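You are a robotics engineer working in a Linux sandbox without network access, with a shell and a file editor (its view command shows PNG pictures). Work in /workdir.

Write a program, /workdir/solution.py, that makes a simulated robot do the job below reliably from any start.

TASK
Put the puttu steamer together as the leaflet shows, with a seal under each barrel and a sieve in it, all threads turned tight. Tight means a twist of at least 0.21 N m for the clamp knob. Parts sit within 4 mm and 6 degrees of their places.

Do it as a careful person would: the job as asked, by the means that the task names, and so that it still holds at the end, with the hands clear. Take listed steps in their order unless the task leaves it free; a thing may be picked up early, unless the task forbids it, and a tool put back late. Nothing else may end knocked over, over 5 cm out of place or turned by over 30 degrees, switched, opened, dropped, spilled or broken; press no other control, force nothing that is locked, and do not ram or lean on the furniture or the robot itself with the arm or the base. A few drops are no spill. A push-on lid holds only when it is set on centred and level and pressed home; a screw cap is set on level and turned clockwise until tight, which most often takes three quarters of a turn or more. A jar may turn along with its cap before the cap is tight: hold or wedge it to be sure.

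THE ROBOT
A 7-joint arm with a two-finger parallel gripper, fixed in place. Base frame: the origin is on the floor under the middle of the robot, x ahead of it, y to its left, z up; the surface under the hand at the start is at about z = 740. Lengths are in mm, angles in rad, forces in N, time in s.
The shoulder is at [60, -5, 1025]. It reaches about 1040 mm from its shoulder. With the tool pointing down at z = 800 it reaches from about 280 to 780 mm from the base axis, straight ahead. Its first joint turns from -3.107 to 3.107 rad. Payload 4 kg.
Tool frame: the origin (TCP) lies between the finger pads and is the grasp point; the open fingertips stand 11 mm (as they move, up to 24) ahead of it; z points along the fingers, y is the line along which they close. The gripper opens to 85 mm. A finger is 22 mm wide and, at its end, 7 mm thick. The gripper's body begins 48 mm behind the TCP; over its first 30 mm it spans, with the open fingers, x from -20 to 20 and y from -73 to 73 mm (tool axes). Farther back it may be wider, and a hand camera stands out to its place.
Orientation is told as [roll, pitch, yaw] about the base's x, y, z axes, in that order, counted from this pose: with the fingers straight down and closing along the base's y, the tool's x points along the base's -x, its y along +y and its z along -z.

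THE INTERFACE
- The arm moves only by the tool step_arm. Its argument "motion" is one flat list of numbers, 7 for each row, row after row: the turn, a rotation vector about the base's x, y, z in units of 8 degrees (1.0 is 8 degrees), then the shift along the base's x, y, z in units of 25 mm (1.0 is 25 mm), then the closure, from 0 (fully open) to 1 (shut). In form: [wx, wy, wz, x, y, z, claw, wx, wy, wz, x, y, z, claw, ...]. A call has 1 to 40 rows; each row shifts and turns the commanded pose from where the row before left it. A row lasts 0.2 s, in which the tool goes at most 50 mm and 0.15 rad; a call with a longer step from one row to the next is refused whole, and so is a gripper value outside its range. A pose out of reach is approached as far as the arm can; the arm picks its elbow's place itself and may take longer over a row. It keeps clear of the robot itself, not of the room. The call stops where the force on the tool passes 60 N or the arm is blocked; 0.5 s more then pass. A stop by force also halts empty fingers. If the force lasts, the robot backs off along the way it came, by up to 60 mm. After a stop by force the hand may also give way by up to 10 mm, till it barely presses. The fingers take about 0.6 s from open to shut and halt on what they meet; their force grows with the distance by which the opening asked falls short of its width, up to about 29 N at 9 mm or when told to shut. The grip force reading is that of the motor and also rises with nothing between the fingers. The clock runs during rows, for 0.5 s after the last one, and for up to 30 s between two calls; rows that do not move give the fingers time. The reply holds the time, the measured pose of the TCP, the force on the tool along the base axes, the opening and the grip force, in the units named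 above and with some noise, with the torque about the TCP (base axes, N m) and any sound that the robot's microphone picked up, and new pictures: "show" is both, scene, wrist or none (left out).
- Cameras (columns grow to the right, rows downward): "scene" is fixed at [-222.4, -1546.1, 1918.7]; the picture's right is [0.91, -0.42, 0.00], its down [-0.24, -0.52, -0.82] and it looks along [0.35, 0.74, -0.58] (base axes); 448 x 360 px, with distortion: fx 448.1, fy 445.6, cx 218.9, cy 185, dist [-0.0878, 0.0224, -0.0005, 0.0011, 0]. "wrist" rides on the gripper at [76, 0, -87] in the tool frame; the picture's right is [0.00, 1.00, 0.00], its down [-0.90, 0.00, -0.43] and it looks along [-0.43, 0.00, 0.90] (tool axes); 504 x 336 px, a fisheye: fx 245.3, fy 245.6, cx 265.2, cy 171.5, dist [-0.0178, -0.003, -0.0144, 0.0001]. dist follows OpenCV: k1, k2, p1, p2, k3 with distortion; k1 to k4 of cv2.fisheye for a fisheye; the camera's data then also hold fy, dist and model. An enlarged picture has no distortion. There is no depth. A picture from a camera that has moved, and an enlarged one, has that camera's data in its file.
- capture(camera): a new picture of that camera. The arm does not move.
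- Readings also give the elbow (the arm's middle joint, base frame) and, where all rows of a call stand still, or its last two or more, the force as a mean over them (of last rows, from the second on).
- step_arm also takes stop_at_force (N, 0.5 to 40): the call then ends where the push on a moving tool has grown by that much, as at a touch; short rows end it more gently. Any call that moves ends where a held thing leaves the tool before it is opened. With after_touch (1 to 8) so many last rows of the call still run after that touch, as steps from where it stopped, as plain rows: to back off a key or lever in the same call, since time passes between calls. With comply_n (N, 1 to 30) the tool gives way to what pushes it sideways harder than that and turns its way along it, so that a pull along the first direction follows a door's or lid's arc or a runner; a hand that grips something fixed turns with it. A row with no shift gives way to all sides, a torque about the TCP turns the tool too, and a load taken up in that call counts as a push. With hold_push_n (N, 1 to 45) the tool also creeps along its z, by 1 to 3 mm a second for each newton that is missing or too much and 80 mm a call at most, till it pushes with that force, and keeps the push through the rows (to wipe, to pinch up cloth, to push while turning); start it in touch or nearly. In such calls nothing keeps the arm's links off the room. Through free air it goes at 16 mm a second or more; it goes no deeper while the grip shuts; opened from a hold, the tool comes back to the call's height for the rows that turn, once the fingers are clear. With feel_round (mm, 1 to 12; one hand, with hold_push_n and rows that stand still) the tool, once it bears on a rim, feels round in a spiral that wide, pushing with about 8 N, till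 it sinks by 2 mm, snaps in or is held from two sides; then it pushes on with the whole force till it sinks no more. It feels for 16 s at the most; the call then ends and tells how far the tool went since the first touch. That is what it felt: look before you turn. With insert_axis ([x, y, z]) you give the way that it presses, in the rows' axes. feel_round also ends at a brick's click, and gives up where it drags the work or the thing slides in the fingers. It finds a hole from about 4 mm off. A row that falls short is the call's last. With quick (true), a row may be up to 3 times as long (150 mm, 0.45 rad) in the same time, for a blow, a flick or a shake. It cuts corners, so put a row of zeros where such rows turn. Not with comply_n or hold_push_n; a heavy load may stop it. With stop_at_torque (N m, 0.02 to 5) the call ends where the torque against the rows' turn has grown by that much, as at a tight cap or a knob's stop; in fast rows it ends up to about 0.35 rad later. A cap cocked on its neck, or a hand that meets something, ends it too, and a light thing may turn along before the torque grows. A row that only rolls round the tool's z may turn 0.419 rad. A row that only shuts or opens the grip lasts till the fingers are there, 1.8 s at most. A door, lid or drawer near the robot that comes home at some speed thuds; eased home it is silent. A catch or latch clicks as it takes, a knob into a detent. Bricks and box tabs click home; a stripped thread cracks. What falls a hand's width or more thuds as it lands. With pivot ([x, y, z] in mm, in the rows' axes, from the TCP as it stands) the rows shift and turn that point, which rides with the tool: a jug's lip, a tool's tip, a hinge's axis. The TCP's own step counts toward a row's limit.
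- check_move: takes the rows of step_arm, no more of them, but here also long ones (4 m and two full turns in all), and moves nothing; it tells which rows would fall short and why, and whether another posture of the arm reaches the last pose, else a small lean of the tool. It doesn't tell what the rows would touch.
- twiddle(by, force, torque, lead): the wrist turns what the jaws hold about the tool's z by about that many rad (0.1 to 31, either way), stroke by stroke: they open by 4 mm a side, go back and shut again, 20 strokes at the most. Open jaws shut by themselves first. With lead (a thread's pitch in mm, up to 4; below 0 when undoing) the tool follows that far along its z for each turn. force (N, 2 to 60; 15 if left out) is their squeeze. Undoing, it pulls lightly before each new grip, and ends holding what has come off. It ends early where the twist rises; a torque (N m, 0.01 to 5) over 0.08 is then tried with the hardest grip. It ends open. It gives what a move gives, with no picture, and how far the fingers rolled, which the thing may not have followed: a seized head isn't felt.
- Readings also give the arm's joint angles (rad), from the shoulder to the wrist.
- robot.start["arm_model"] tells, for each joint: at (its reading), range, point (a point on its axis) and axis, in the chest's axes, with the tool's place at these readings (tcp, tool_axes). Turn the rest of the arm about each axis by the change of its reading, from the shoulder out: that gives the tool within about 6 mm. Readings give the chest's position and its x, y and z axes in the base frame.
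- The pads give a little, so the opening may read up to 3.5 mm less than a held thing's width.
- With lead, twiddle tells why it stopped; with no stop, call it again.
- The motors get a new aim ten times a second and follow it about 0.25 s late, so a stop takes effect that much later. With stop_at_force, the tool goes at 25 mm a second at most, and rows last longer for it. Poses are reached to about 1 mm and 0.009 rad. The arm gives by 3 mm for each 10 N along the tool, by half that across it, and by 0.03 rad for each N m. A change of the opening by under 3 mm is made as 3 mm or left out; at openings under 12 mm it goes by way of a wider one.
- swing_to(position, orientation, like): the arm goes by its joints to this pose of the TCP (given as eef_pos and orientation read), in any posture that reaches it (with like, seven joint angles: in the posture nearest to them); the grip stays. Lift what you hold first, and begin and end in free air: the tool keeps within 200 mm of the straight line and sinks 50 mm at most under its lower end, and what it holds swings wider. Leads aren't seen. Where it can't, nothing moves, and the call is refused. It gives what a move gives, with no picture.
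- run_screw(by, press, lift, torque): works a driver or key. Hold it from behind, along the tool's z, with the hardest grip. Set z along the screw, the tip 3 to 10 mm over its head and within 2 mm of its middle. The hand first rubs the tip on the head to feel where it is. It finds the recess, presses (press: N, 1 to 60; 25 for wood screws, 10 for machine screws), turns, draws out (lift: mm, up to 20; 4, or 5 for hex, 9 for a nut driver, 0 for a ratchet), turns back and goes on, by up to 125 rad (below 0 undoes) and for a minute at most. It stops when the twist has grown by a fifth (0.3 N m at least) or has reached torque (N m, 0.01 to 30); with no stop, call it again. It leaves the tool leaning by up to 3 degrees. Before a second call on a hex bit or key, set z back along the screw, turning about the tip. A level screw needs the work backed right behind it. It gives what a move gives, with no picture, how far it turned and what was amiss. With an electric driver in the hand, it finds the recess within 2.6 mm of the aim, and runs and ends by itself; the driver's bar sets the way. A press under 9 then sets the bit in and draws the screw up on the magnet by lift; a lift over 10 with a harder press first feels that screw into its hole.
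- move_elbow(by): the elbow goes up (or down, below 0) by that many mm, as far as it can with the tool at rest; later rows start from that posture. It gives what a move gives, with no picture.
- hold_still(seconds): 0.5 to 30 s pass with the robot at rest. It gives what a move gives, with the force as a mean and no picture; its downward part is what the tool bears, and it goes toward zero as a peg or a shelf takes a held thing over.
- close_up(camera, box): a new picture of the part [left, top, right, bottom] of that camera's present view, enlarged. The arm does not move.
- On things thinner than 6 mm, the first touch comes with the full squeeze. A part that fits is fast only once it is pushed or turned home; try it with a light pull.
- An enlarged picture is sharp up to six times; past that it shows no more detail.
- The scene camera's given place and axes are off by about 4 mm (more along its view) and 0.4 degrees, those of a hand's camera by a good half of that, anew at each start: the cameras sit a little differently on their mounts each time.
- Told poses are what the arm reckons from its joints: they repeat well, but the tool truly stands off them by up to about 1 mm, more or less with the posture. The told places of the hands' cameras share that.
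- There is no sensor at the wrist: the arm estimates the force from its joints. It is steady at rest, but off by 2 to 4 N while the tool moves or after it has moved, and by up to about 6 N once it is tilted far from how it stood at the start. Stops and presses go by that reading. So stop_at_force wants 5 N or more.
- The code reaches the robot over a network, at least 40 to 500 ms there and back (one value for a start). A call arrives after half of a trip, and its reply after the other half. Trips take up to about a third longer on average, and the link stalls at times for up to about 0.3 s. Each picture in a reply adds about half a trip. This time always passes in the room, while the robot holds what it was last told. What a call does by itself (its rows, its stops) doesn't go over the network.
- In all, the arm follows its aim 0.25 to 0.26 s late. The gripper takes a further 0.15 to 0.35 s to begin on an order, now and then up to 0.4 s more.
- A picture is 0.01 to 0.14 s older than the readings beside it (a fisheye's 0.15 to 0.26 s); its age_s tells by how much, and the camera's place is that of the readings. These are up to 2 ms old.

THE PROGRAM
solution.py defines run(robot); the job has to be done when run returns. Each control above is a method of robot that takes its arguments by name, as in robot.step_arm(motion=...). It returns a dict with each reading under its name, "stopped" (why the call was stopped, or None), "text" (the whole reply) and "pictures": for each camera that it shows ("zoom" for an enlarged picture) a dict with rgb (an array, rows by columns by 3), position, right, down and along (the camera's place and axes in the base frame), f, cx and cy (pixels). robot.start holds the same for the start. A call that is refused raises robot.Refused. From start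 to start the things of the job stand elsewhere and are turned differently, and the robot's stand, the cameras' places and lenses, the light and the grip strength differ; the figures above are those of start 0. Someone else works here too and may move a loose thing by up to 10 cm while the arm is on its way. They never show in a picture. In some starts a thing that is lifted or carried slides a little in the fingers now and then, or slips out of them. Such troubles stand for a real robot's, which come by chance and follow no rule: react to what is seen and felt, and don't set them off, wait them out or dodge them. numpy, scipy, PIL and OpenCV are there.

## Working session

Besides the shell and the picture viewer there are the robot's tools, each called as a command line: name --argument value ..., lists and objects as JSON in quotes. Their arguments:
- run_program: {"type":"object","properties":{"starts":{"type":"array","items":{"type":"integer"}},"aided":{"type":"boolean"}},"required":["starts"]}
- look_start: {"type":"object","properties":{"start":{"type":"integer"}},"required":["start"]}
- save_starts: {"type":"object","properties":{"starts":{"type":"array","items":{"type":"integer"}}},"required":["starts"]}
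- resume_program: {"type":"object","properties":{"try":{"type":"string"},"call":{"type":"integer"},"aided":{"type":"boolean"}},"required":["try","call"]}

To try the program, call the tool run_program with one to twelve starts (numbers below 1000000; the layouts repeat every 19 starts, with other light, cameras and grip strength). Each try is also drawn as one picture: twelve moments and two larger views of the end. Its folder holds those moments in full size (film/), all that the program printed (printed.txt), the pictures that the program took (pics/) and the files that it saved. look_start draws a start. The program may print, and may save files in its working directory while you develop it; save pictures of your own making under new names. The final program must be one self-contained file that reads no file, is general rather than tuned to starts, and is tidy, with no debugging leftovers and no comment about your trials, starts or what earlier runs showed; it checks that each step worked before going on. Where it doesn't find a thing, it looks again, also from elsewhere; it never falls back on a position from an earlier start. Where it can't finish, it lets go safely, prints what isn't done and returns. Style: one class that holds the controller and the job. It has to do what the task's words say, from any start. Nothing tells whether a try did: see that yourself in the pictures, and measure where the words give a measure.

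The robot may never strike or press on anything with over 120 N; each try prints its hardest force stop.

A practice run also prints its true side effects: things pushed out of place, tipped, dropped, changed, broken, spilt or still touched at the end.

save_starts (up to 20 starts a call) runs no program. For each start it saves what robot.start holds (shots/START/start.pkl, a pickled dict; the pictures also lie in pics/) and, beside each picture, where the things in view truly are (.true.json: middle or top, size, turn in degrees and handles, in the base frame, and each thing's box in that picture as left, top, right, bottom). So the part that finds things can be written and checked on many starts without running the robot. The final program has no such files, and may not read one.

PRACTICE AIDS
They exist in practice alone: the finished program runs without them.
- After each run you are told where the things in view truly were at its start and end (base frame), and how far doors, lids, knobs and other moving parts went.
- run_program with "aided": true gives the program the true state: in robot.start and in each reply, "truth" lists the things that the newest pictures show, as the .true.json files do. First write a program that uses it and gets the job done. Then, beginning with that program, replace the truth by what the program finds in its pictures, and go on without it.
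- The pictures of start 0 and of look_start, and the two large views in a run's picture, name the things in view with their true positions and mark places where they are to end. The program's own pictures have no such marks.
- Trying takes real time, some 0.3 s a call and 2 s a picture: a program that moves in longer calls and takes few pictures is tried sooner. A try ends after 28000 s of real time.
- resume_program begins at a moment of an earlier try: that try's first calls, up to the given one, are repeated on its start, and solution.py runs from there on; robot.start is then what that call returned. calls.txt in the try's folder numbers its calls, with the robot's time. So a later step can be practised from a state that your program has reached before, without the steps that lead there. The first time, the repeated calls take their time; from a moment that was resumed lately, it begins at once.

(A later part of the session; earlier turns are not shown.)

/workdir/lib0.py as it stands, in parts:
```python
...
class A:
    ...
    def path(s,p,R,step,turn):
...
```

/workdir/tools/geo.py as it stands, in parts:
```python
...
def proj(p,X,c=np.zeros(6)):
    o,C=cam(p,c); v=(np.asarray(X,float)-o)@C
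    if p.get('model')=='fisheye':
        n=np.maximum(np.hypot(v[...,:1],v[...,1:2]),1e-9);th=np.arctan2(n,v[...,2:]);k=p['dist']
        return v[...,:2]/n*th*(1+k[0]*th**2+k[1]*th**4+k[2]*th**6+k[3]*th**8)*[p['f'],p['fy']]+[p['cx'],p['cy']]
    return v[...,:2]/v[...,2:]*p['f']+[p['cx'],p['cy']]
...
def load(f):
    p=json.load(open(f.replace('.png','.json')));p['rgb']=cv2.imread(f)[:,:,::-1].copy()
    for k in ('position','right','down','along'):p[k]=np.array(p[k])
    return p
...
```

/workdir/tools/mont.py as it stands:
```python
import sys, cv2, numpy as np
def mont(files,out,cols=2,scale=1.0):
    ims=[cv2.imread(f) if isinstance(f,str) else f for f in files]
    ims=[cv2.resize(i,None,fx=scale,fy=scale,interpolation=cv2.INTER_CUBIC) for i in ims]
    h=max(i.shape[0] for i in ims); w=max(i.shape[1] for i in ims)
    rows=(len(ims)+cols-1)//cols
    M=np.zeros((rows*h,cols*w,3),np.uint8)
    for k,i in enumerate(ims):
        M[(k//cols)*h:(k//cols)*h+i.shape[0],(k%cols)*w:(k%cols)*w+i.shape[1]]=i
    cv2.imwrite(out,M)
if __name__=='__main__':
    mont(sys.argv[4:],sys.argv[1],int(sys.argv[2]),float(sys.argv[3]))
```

View /workdir/v/a.png

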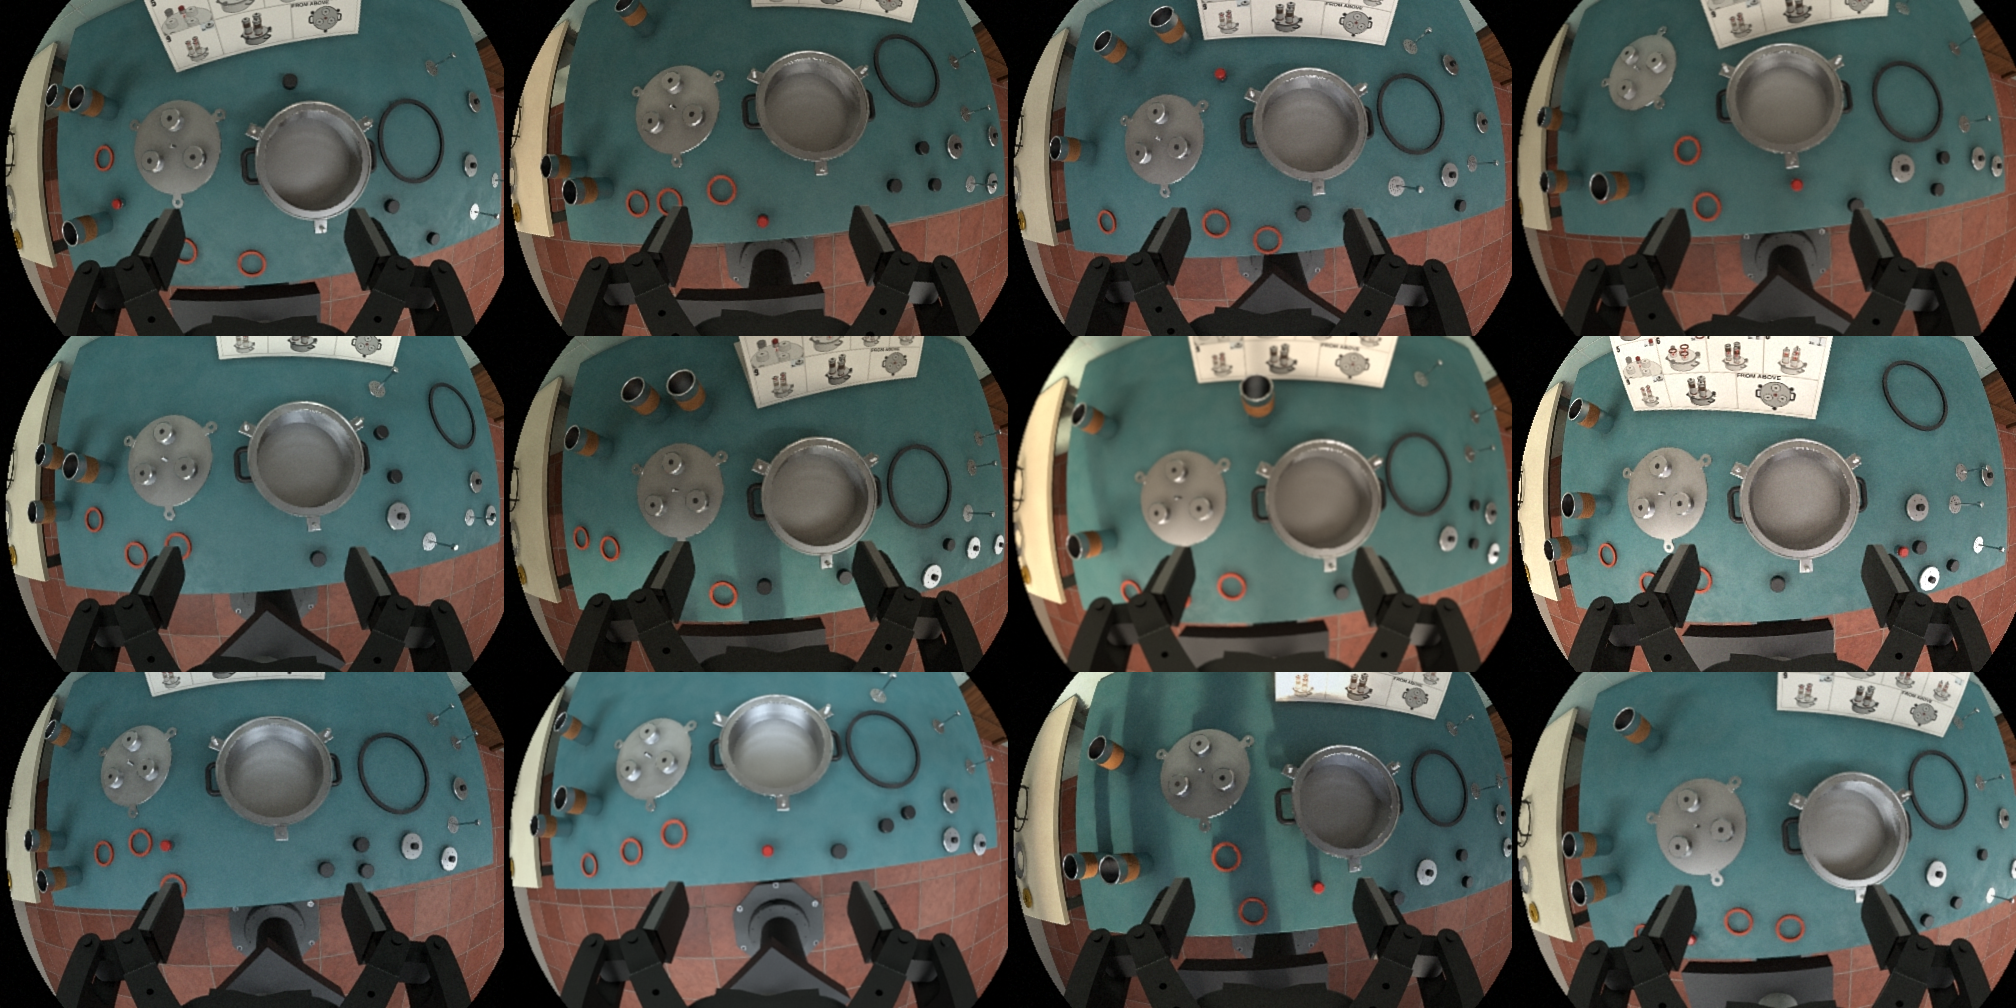

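```bash
cd /workdir; cat > tools/det1.py <<'E'
import pickle,sys,numpy as np,cv2,glob,json,time
sys.path.insert(0,'/workdir/tools'); from mont import mont
import geo
ramp=lambda x,a,b:np.clip((x-a)/(b-a),0,1)
NAMES={'nozzle seal':'seal','boiler gasket':'gasket','barrel sieve':'sieve','clamp knob':'knob','puttu barrel':'barrel','nozzle deck':'deck','vent weight':'weight','barrel lid':'lid'}
def truth(k):
    out={}
    for f in glob.glob(f'/workdir/shots/{k%19}/pics/*.true.json'):
        for t in json.load(open(f))['things']:
            if t['name'] in NAMES: out[(NAMES[t['name']],tuple(t['centre'][:2]))]=t
    return list(out)
def usable(p):
    y,x=np.mgrid[:336,:504]; u=(x-p['cx'])/p['f']; v=(y-p['cy'])/p['fy']
    a=abs(u)
    return (np.hypot(u,v)<1.0)&(v<np.interp(a,[0,.27,.28,.46,.6,.8,1],[.4,.4,.12,.12,.3,.3,.5]))
def shades(p,c0):
    I=cv2.GaussianBlur(p['rgb'].astype(np.float32),(0,0),.6); G=I[...,1]
    c=np.log((I[...,0]+5)/(G+5)); ok=usable(p).astype(np.float32)
    table=ramp(c/c0,.3,.7); warm=ramp(c,.15,.35)
    w=table*ok; sm=lambda a:cv2.resize(cv2.GaussianBlur(cv2.resize(a,None,fx=.25,fy=.25,interpolation=cv2.INTER_AREA),(0,0),5),(504,336))
    rel=G/((sm(w*G)+1)/(sm(w)+.01))
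    grey=(1-table)*(1-warm)
    return np.dstack([table,warm,grey*ramp(rel,.85,.65),grey*ramp(rel,.5,.7),grey*ramp(rel,1.2,1.5),1-table]).astype(np.float32),ok
TB,WARM,DARK,METAL,WHITE,ANY=range(6)
T={'boiler':(1,[(METAL,86,96,77),(ANY,0,80,77),(TB,106,112,77)]),
 'deck':(1,[(METAL,82,94,4),(ANY,0,80,4),(TB,103,110,4)]),
 'gasket':(1,[(DARK,88,92,4),(TB,74,80,4),(TB,100,106,4)]),
 'barrel':(3,[(WARM,0,10,70),(ANY,20,26,135),(TB,31,36,135),(ANY,0,20,135)]),
 'seal':(3,[(WARM,23,28,4),(TB,0,15,4),(TB,34,39,4)]),
 'lid':(3,[(METAL,14,26,15),(DARK,0,5,26),(TB,35,39,15)]),
 'sieve':(3,[(METAL,5,18,4),(TB,26,31,4),(METAL,0,3,98)]),
 'knob':(3,[(DARK,0,11,15),(TB,22,27,15)]),
 'weight':(1,[(WARM,0,7,26),(TB,17,22,26)])}
def detect(S,res=2.5):
    cs=np.concatenate([np.log((p['rgb'][::3,::3,0]+5.)/(p['rgb'][::3,::3,1]+5.)).ravel() for p in S]); c0=np.median(cs[cs<-.2])
    sh=[shades(p,c0) for p in S]
    xs=np.arange(-400,1100,res); ys=np.arange(-1050,800,res); X,Y=np.meshgrid(xs,ys)
    maps={}
    for z in sorted({r[3] for _,t in T.values() for r in t}):
        A=0;W=1e-3
        for p,(f,ok) in zip(S,sh):
            P=np.dstack([X,Y,X*0+740+z])[::8,::8]
            uv=geo.proj(p,P).astype(np.float32); d=np.linalg.norm(P-p['position'],axis=2).astype(np.float32)
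            gx,gy=np.meshgrid(np.arange(len(xs),dtype=np.float32)/8,np.arange(len(ys),dtype=np.float32)/8)
            uv=cv2.remap(uv,gx,gy,cv2.INTER_LINEAR,borderMode=cv2.BORDER_REPLICATE); d=cv2.remap(d,gx,gy,cv2.INTER_LINEAR,borderMode=cv2.BORDER_REPLICATE)
            w=cv2.remap(ok,uv,None,cv2.INTER_LINEAR)*(450/d)**4
            A=A+np.dstack([cv2.remap(f[...,i],uv,None,cv2.INTER_LINEAR) for i in range(6)])*w[...,None]; W=W+w
        maps[z]=(A/(W[...,None]+.03)).astype(np.float32)
    out={}
    for n,(cnt,rings) in T.items():
        sc=1
        for f,r0,r1,z in rings:
            t=np.arange(-int(r1/res),int(r1/res)+1)*res; rr=np.hypot(*np.meshgrid(t,t)); k=((rr>=r0)&(rr<=r1)).astype(np.float32)
            sc=sc*cv2.filter2D(maps[z][...,f],-1,k/k.sum()).clip(0)
        L=[]
        for i in range(cnt+2):
            j=np.unravel_index(sc.argmax(),sc.shape); L.append((X[j],Y[j],float(sc[j]))); sc[np.hypot(X-X[j],Y-Y[j])<(100 if rings[0][2]>60 else 28)]=0
        out[n]=L
    return out,maps
if __name__=='__main__':
  ims=[]
  for k in [0,1,2,3,6,9,10,11,12,15,17,18]:
    S=pickle.load(open(f'runs/017_start{k}/survey.pkl','rb')); t0=time.time()
    out,maps=detect(S); tr=truth(k); s=f'{k} {time.time()-t0:.1f}s '
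    for n,L in out.items():
        s+=f'| {n} '
        for i,(x,y,v) in enumerate(L[:T[n][0]+1]):
            d=min([np.hypot(x-c[0],y-c[1]) for m,c in tr if m==n]+[999])
            s+=('/' if i==T[n][0] else '')+f'{v*100:.0f}'+(f'({d:.0f})' if d>4 and i<T[n][0] and n not in('knob','boiler','deck') else '')+' '
    print(s)
    if k in(2,10,17): ims+=[(maps[4][...,[0,3,1]]*255).astype(np.uint8)]
  mont(ims,'v/a.png',3,1)
E
python3 tools/det1.py
```

```text
0 1.7s | boiler 72 /35 | deck 85 /41 | gasket 88 /12 | barrel 22(5) 20(654) 18(696) /17 | seal 84 83 38 /15 | lid 90 82(5) 81 /24 | sieve 89 89(4) 88 /43 | knob 95 88 85 /45 | weight 94 /55 
1 1.9s | boiler 78 /32 | deck 85 /34 | gasket 84 /12 | barrel 41(6) 24(178) 24(154) /24 | seal 83 82 68 /22 | lid 83 77 74 /17 | sieve 91 89 86 /40 | knob 97 96 85 /44 | weight 93 /61 
2 1.6s | boiler 76 /34 | deck 80 /37 | gasket 75(8) /11 | barrel 28(9) 25(16) 25(298) /23 | seal 65(6) 59(5) 58(6) /15 | lid 73(9) 68(9) 67(6) /18 | sieve 84(8) 77(7) 74(7) /43 | knob 92 91 82 /45 | weight 81(6) /56 
3 1.6s | boiler 75 /32 | deck 80 /37 | gasket 84(6) /11 | barrel 26(143) 25(16) 24(151) /24 | seal 71(5) 67(6) 48(4) /15 | lid 81(8) 73(9) 67(7) /15 | sieve 87 86 82(4) /42 | knob 96 96 93 /48 | weight 93(5) /58 
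6 1.6s | boiler 79 /38 | deck 83 /37 | gasket 73 /11 | barrel 28(5) 23 21(280) /21 | seal 81 80 75 /20 | lid 94 86 82 /18 | sieve 94 90 88 /39 | knob 95 93 88 /44 | weight 88 /54 
9 1.6s | boiler 71 /34 | deck 81 /41 | gasket 88(4) /15 | barrel 34 21 20(595) /19 | seal 81 78 66 /17 | lid 75 68 66 /24 | sieve 89 86 84 /43 | knob 93 92 92 /44 | weight 94(5) /56 
10 1.6s | boiler 69 /36 | deck 80 /41 | gasket 91 /14 | barrel 31(310) 29(7) 24(459) /21 | seal 72(4) 69 49 /14 | lid 87(5) 76(5) 76(6) /24 | sieve 90(7) 88(7) 87(9) /41 | knob 94 88 87 /46 | weight 70 /57 
11 1.7s | boiler 72 /39 | deck 83 /37 | gasket 79 /9 | barrel 29 20(715) 19(262) /18 | seal 82 81 80 /14 | lid 94 89 88 /25 | sieve 90 90(4) 87 /39 | knob 92 90 89 /48 | weight 92 /57 
12 1.6s | boiler 80 /35 | deck 85 /38 | gasket 81 /13 | barrel 28(6) 25(244) 24(680) /22 | seal 85 85 84 /20 | lid 94 90 89 /17 | sieve 93 90 85 /38 | knob 92 82 81 /42 | weight 96 /53 
15 1.6s | boiler 79 /35 | deck 82 /34 | gasket 78 /12 | barrel 30(6) 24(318) 24(6) /23 | seal 82 79 72 /16 | lid 91 72 54 /17 | sieve 91 90 87 /38 | knob 96 78 70 /42 | weight 94 /46 
17 1.6s | boiler 79 /37 | deck 84 /37 | gasket 81(4) /13 | barrel 31 28(557) 24(165) /23 | seal 86 84 77 /15 | lid 80 70 70 /19 | sieve 88 82 81(5) /42 | knob 94 93 90 /42 | weight 91 /63 
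18 1.7s | boiler 72 /39 | deck 81 /38 | gasket 68 /10 | barrel 42 20(324) 19(663) /16 | seal 76 71(4) 62 /13 | lid 84 83 82 /28 | sieve 85 75 63 /41 | knob 90 85 80 /46 | weight 92(4) /52 
```

View /workdir/v/a.png

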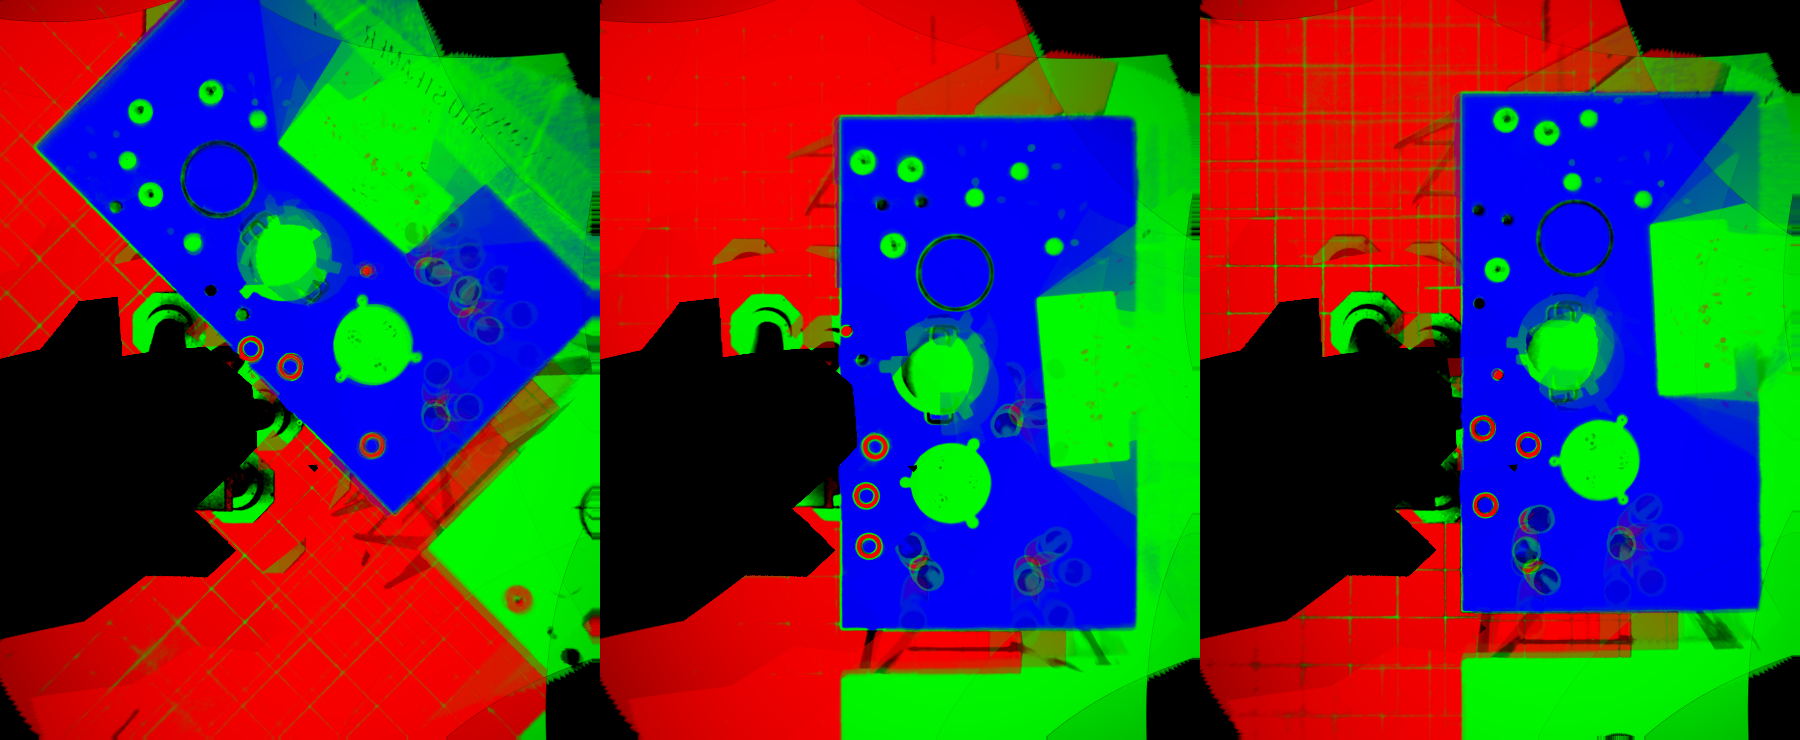

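```bash
cd /workdir; python3 - <<'E'
import sys; sys.path.insert(0,'tools')
from det1 import *
ims=[]
for k in (0,10,17,3):
    S=pickle.load(open(f'runs/017_start{k}/survey.pkl','rb'))
    n=0
    for m,c in truth(k):
        if m!='barrel': continue
        for p in S:
            uv=geo.proj(p,np.array([*c,820.])).round().astype(int)
            if 30<uv[0]<474 and 30<uv[1]<200 and n<10:
                im=cv2.resize(p['rgb'][uv[1]-30:uv[1]+30,uv[0]-30:uv[0]+30,::-1],None,fx=3,fy=3,interpolation=cv2.INTER_CUBIC)
                u=p['position'][:2]-c; u/=np.linalg.norm(u)
                for z in (0,40,80,120):
                    q=(geo.proj(p,np.array([*(c+25.5*u),740.+z]))-uv+30.5)*3; cv2.circle(im,tuple(q.astype(int)),1,(0,255,255),-1)
                ims.append(im); n+=1
    while len(ims)%10: ims.append(ims[-1]*0)
mont(ims,'v/a.png',10,1)
E
```

```text
(no output)
```

View /workdir/v/a.png

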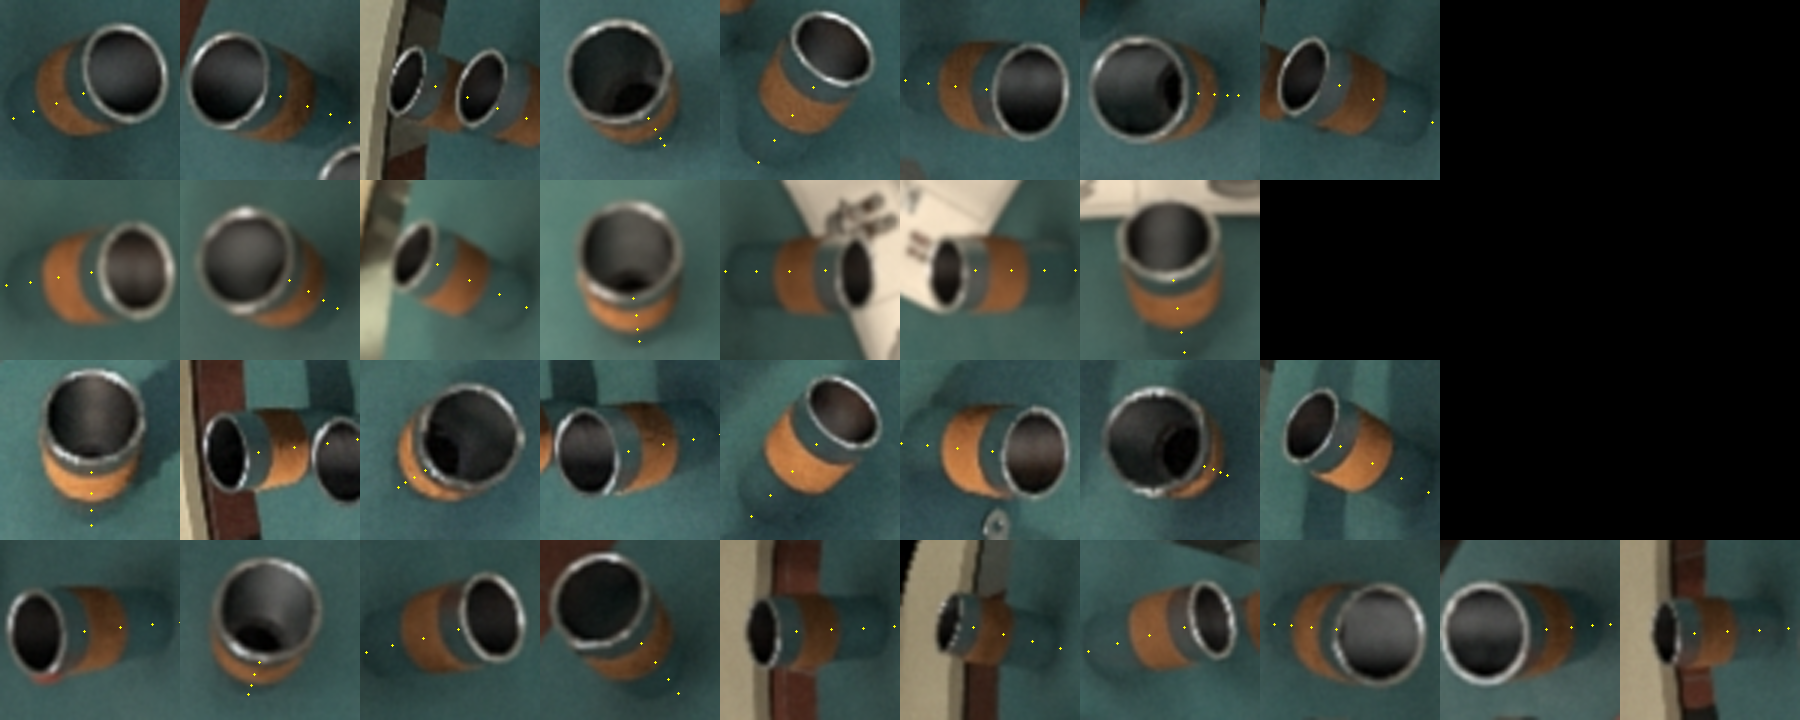

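```bash
cd /workdir; python3 - <<'E'
import pickle,sys,cv2,numpy as np
sys.path.insert(0,'tools'); from mont import mont
S=pickle.load(open('runs/005_start4/shots.pkl','rb'))
ims=[]
for p in S:
    im=p['rgb'][:,:,::-1].copy(); im=cv2.resize(im,(252,252)); cv2.putText(im,str(p.get('tag')),(4,16),0,.5,(0,255,255),1); ims.append(im)
print(len(ims)); mont(ims[:48],'v/a.png',8,1)
E
for d in runs/01[4-6]*; do echo $d $(ls $d/pics/*.png | wc -l); done; python3 tools/mont.py v/b.png 8 0.5 $(ls runs/01[456]*/pics/*zoom*.png | tail -32)
```

```text
24
runs/014_start4 32
runs/015_start4 15
runs/016_start4 11
```

View /workdir/v/a.png

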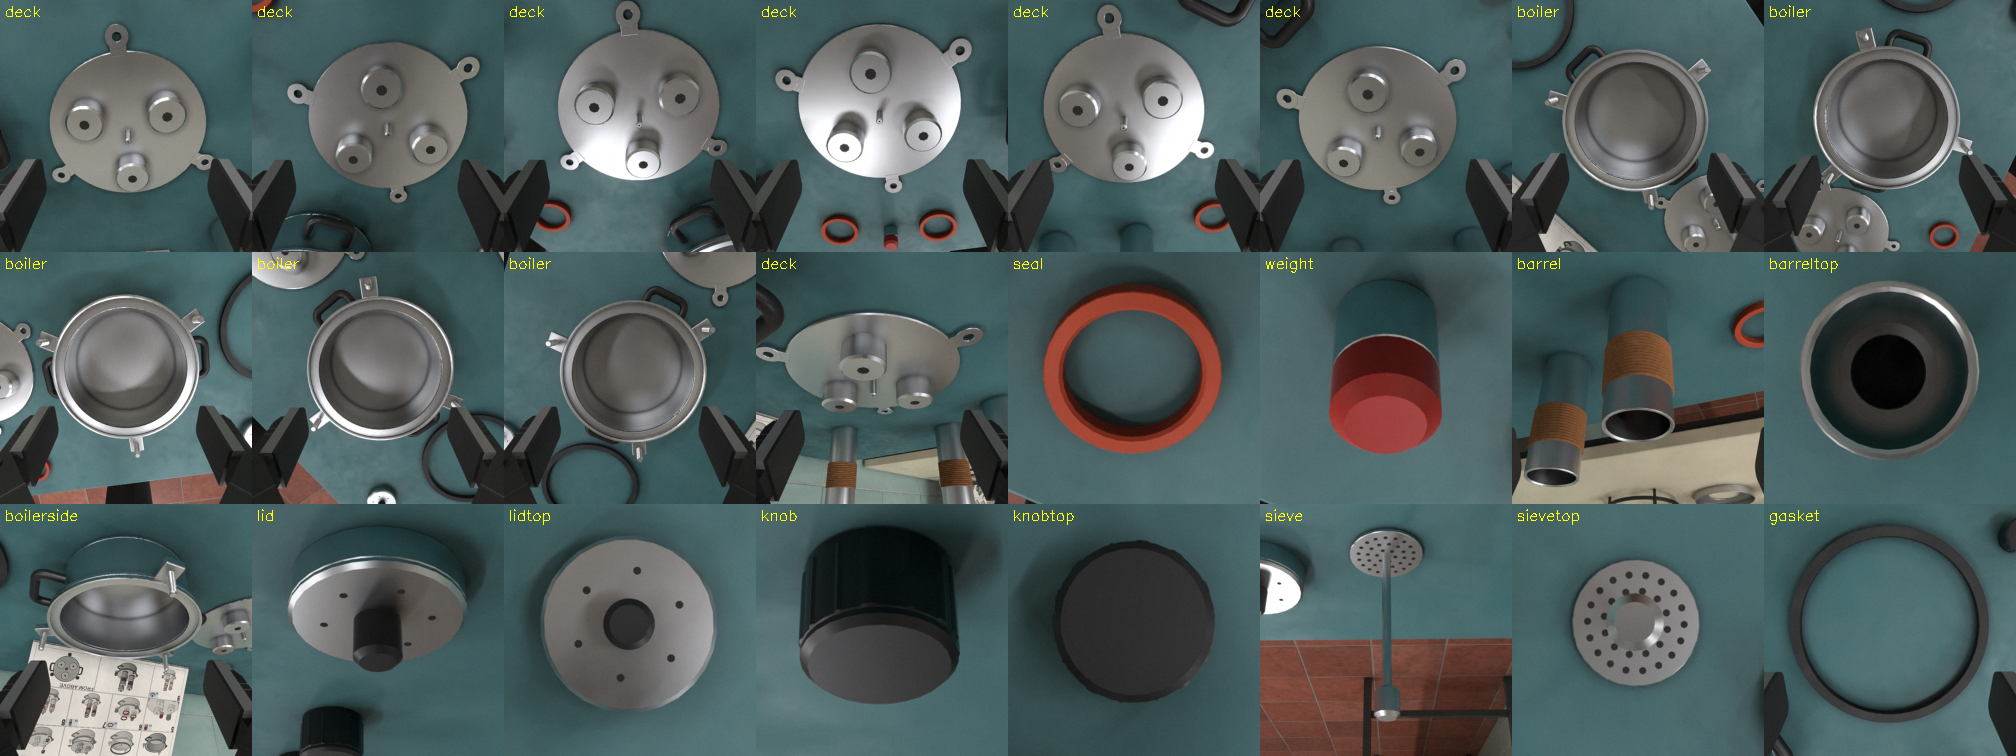

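View /workdir/v/b.png

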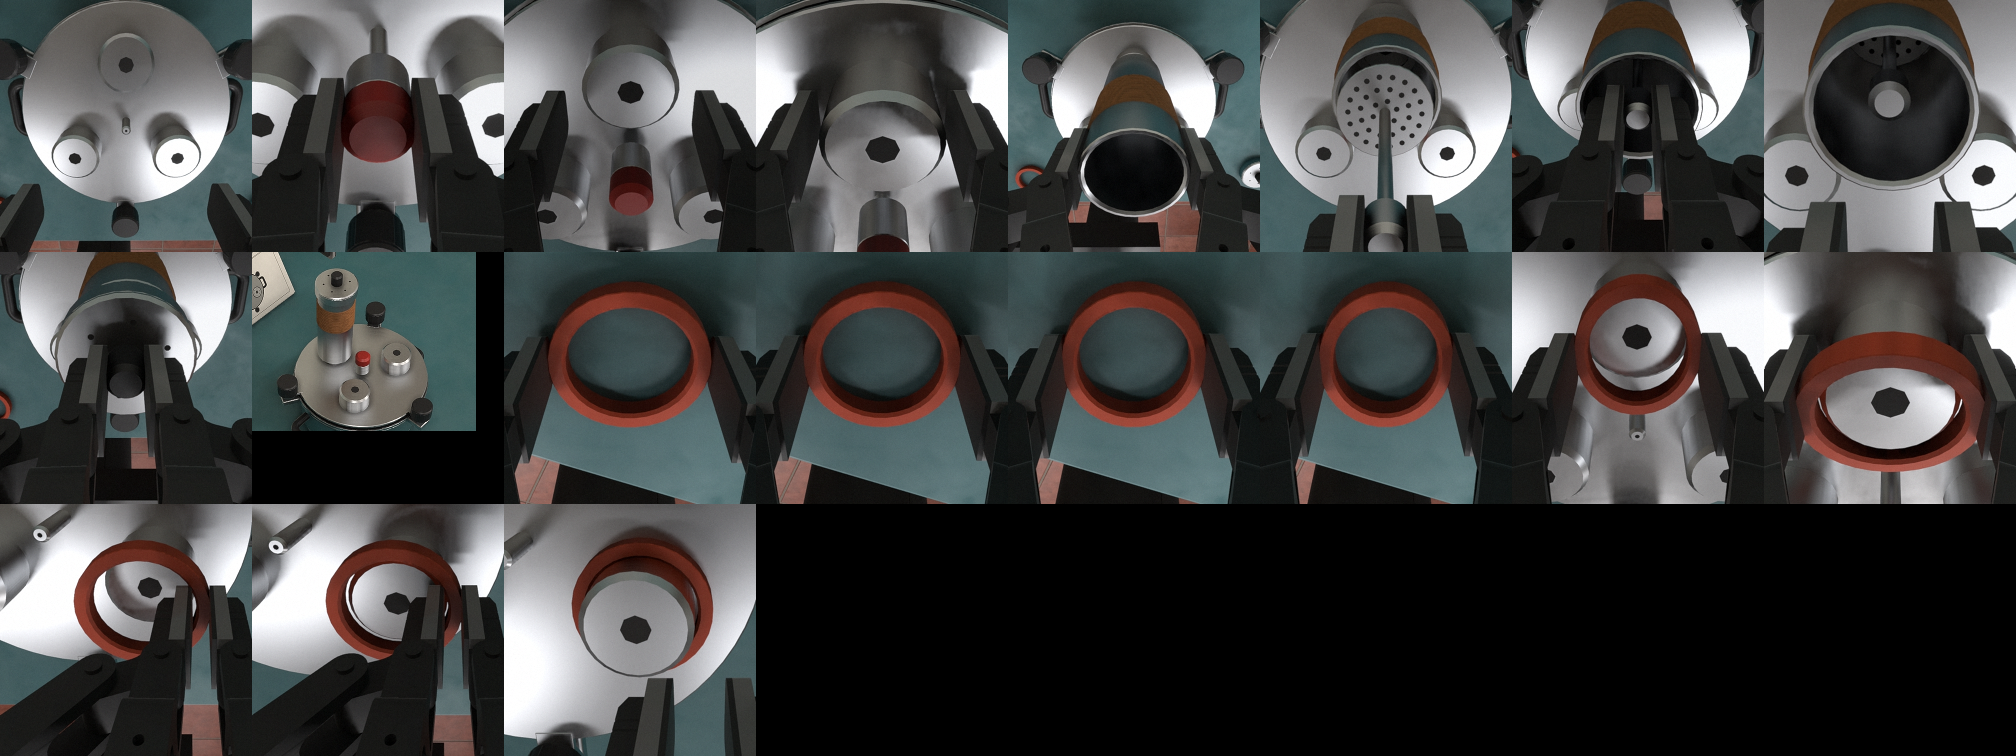

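```bash
cd /workdir; for d in runs/00[7-9]* runs/01[0-3]*; do echo $d $(ls $d/pics/*.png | wc -l); done; python3 tools/mont.py v/a.png 6 0.66 $(ls runs/009*/pics/*.png | grep -v /000_ | tail -18); sed -n 1,60p runs/013_start4/calls.txt | cut -c1-200 | tail -32
```

```text
runs/007_start4 11
runs/008_start4 26
runs/009_start4 13
runs/010_start4 4
runs/011_start4 2
runs/012_start4 0
runs/013_start4 36
29 57.5 s step_arm
30 57.7 s capture
31 58.7 s step_arm
32 60.0 s step_arm
33 60.3 s capture
34 66.9 s step_arm
35 67.2 s close_up
36 67.5 s capture
37 68.9 s step_arm
38 70.4 s step_arm
39 71.9 s step_arm
40 73.2 s step_arm
41 77.0 s step_arm
42 78.8 s step_arm
43 80.8 s step_arm
44 82.6 s step_arm
45 84.7 s step_arm
46 88.4 s step_arm
47 90.0 s step_arm
48 90.2 s close_up
49 91.6 s step_arm
50 93.8 s step_arm
51 96.1 s step_arm
52 97.7 s step_arm
53 99.3 s step_arm
54 100.8 s step_arm
55 102.0 s step_arm
56 106.0 s step_arm
57 107.3 s step_arm
58 109.1 s step_arm
59 115.0 s step_arm
60 116.5 s step_armls: cannot access 'runs/012_start4/pics/*.png': No such file or directory
```

View /workdir/v/a.png

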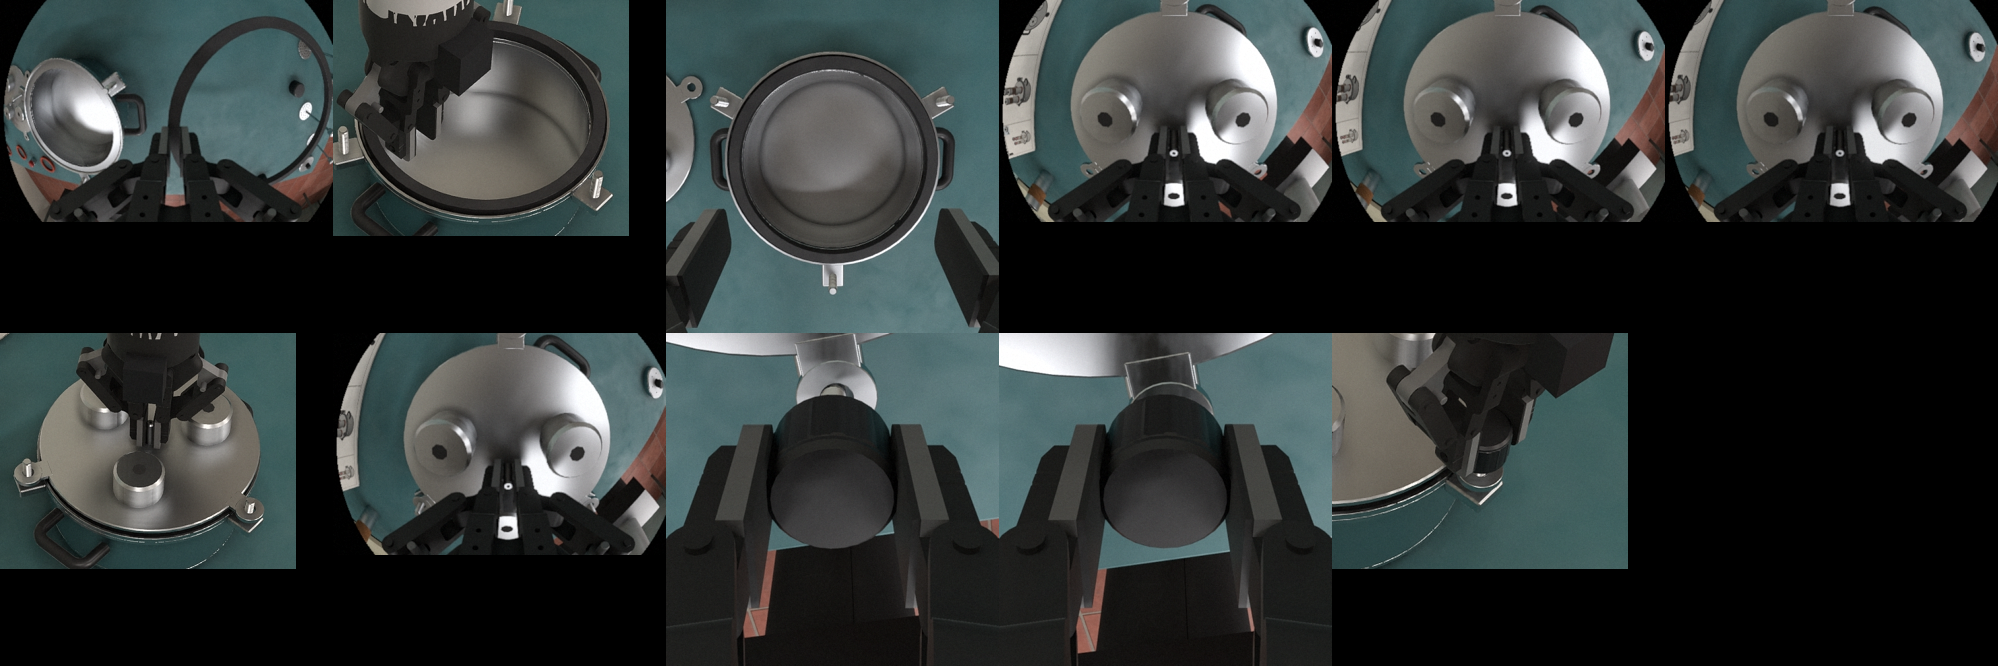

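```bash
cd /workdir; cut -c1-170 runs/013_start4/printed.txt | tail -60; python3 - <<'E'
import pickle
print({tuple(pickle.load(open(f'shots/{i}/start.pkl','rb'))['chest position']) for i in range(19)})
E
```

```text
384.0  0.7 [-0.1, -0.06, 0.01] [([535.0, -71.0, 839.0], -90.0)]
399.4  0.7 [0.03, 0.04, -0.04] [([535.0, -71.0, 839.0], -89.0)]
422.1  0.7 [-0.13, 0.0, 0.03] [([535.0, -71.0, 839.0], -90.0), ([606.0, 28.0, 842.0], 101.0)]
436.9  0.7 [-0.01, -0.03, 0.2] [([535.0, -71.0, 839.0], -90.0), ([606.0, 28.0, 841.0], -180.0)]
462.2  0.7 [0.02, -0.03, 0.09] [([536.0, -72.0, 839.0], -90.0), ([436.0, -71.0, 841.0], 53.0)]
477.4  0.7 [-0.06, 0.06, -0.01] [([536.0, -71.0, 839.0], -90.0), ([436.0, -71.0, 840.0], 133.0)]
491.1 stopped in row 22: the torque grew by the amount asked; the commanded  1.69 [0.05, 0.1, -0.12] [([536.0, -71.0, 840.0], -90.0), ([436.0, -71.0, 839.0], -92.0)]
-2.55 0.33  [([536.0, -71.0, 840.0], -90.0), ([436.0, -70.0, 839.0], -97.0)]
-2.65 0.5  [([536.0, -71.0, 840.0], -90.0), ([436.0, -70.0, 839.0], -102.0)]
-2.75 0.42  [([536.0, -71.0, 840.0], -90.0), ([436.0, -70.0, 839.0], -103.0)]
-2.85 0.36  [([536.0, -71.0, 840.0], -90.0), ([436.0, -70.0, 839.0], -104.0)]
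-2.96 0.37  [([536.0, -71.0, 840.0], -90.0), ([436.0, -70.0, 839.0], -104.0)]
-3.05 0.35  [([536.0, -71.0, 840.0], -90.0), ([436.0, -70.0, 839.0], -105.0)]
3.14 0.51  [([536.0, -71.0, 840.0], -90.0), ([436.0, -70.0, 839.0], -107.0)]
524.1  0.7 [0.07, -0.12, 0.25] [([536.0, -70.0, 839.0], -90.0)]
534.2 stopped in row 2: the torque grew by the amount asked; the commanded p 5.44 [0.04, 0.04, 0.11] [([536.0, -70.0, 839.0], -90.0)]
-2.67 0.32  [([536.0, -70.0, 839.0], -90.0)]
-2.77 0.19  [([536.0, -70.0, 839.0], -90.0)]
-2.87 0.38  [([536.0, -70.0, 839.0], -90.0)]
-2.97 0.27  [([536.0, -70.0, 839.0], -90.0)]
-3.07 0.15  [([536.0, -70.0, 839.0], -90.0)]
3.11 0.27  [([536.0, -70.0, 839.0], -90.0)]
3.01 0.23  [([536.0, -70.0, 839.0], -90.0)]
2.91 0.26  [([536.0, -70.0, 839.0], -90.0)]
2.81 0.18  [([536.0, -70.0, 839.0], -90.0)]
570.7  0.7 [-0.17, -0.26, 0.1] [([535.0, -70.0, 839.0], -90.0), ([606.0, 29.0, 840.0], -101.0)]
581.8 stopped in row 6: the torque grew by the amount asked; the commanded p 4.64 [-0.31, 0.06, 0.12] [([535.0, -71.0, 839.0], -90.0), ([605.0, 29.0, 840.0], -156.0)]
-2.33 0.12  [([535.0, -71.0, 839.0], -90.0)]
-2.43 0.12  [([535.0, -71.0, 839.0], -90.0)]
-2.52 0.11  [([535.0, -71.0, 839.0], -90.0)]
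-2.62 0.27  [([535.0, -71.0, 839.0], -90.0)]
-2.73 0.12  [([535.0, -71.0, 839.0], -90.0)]
-2.82 0.08  [([535.0, -71.0, 839.0], -90.0)]
-2.92 0.34  [([535.0, -71.0, 839.0], -90.0)]
-3.02 0.25  [([535.0, -71.0, 839.0], -90.0), ([606.0, 28.0, 840.0], 158.0)]
-3.12 0.36  [([535.0, -71.0, 839.0], -90.0), ([606.0, 28.0, 840.0], 153.0)]
{(-0.1, 0.1, 1024.8), (0.0, 0.0, 1024.8), (0.0, -0.1, 1024.7), (0.0, -0.2, 1024.7), (0.1, -0.0, 1024.9), (0.1, 0.1, 1024.9), (-0.0, -0.1, 1024.9), (0.0, -0.0, 1024.9), (-0.1, -0.1, 1024.7), (-0.1, 0.3, 1024.9), (-0.1, -0.0, 1024.5), (-0.1, -0.1, 1024.9), (0.1, -0.1, 1024.8), (0.1, -0.0, 1024.8), (0.1, 0.1, 1024.8)}
```

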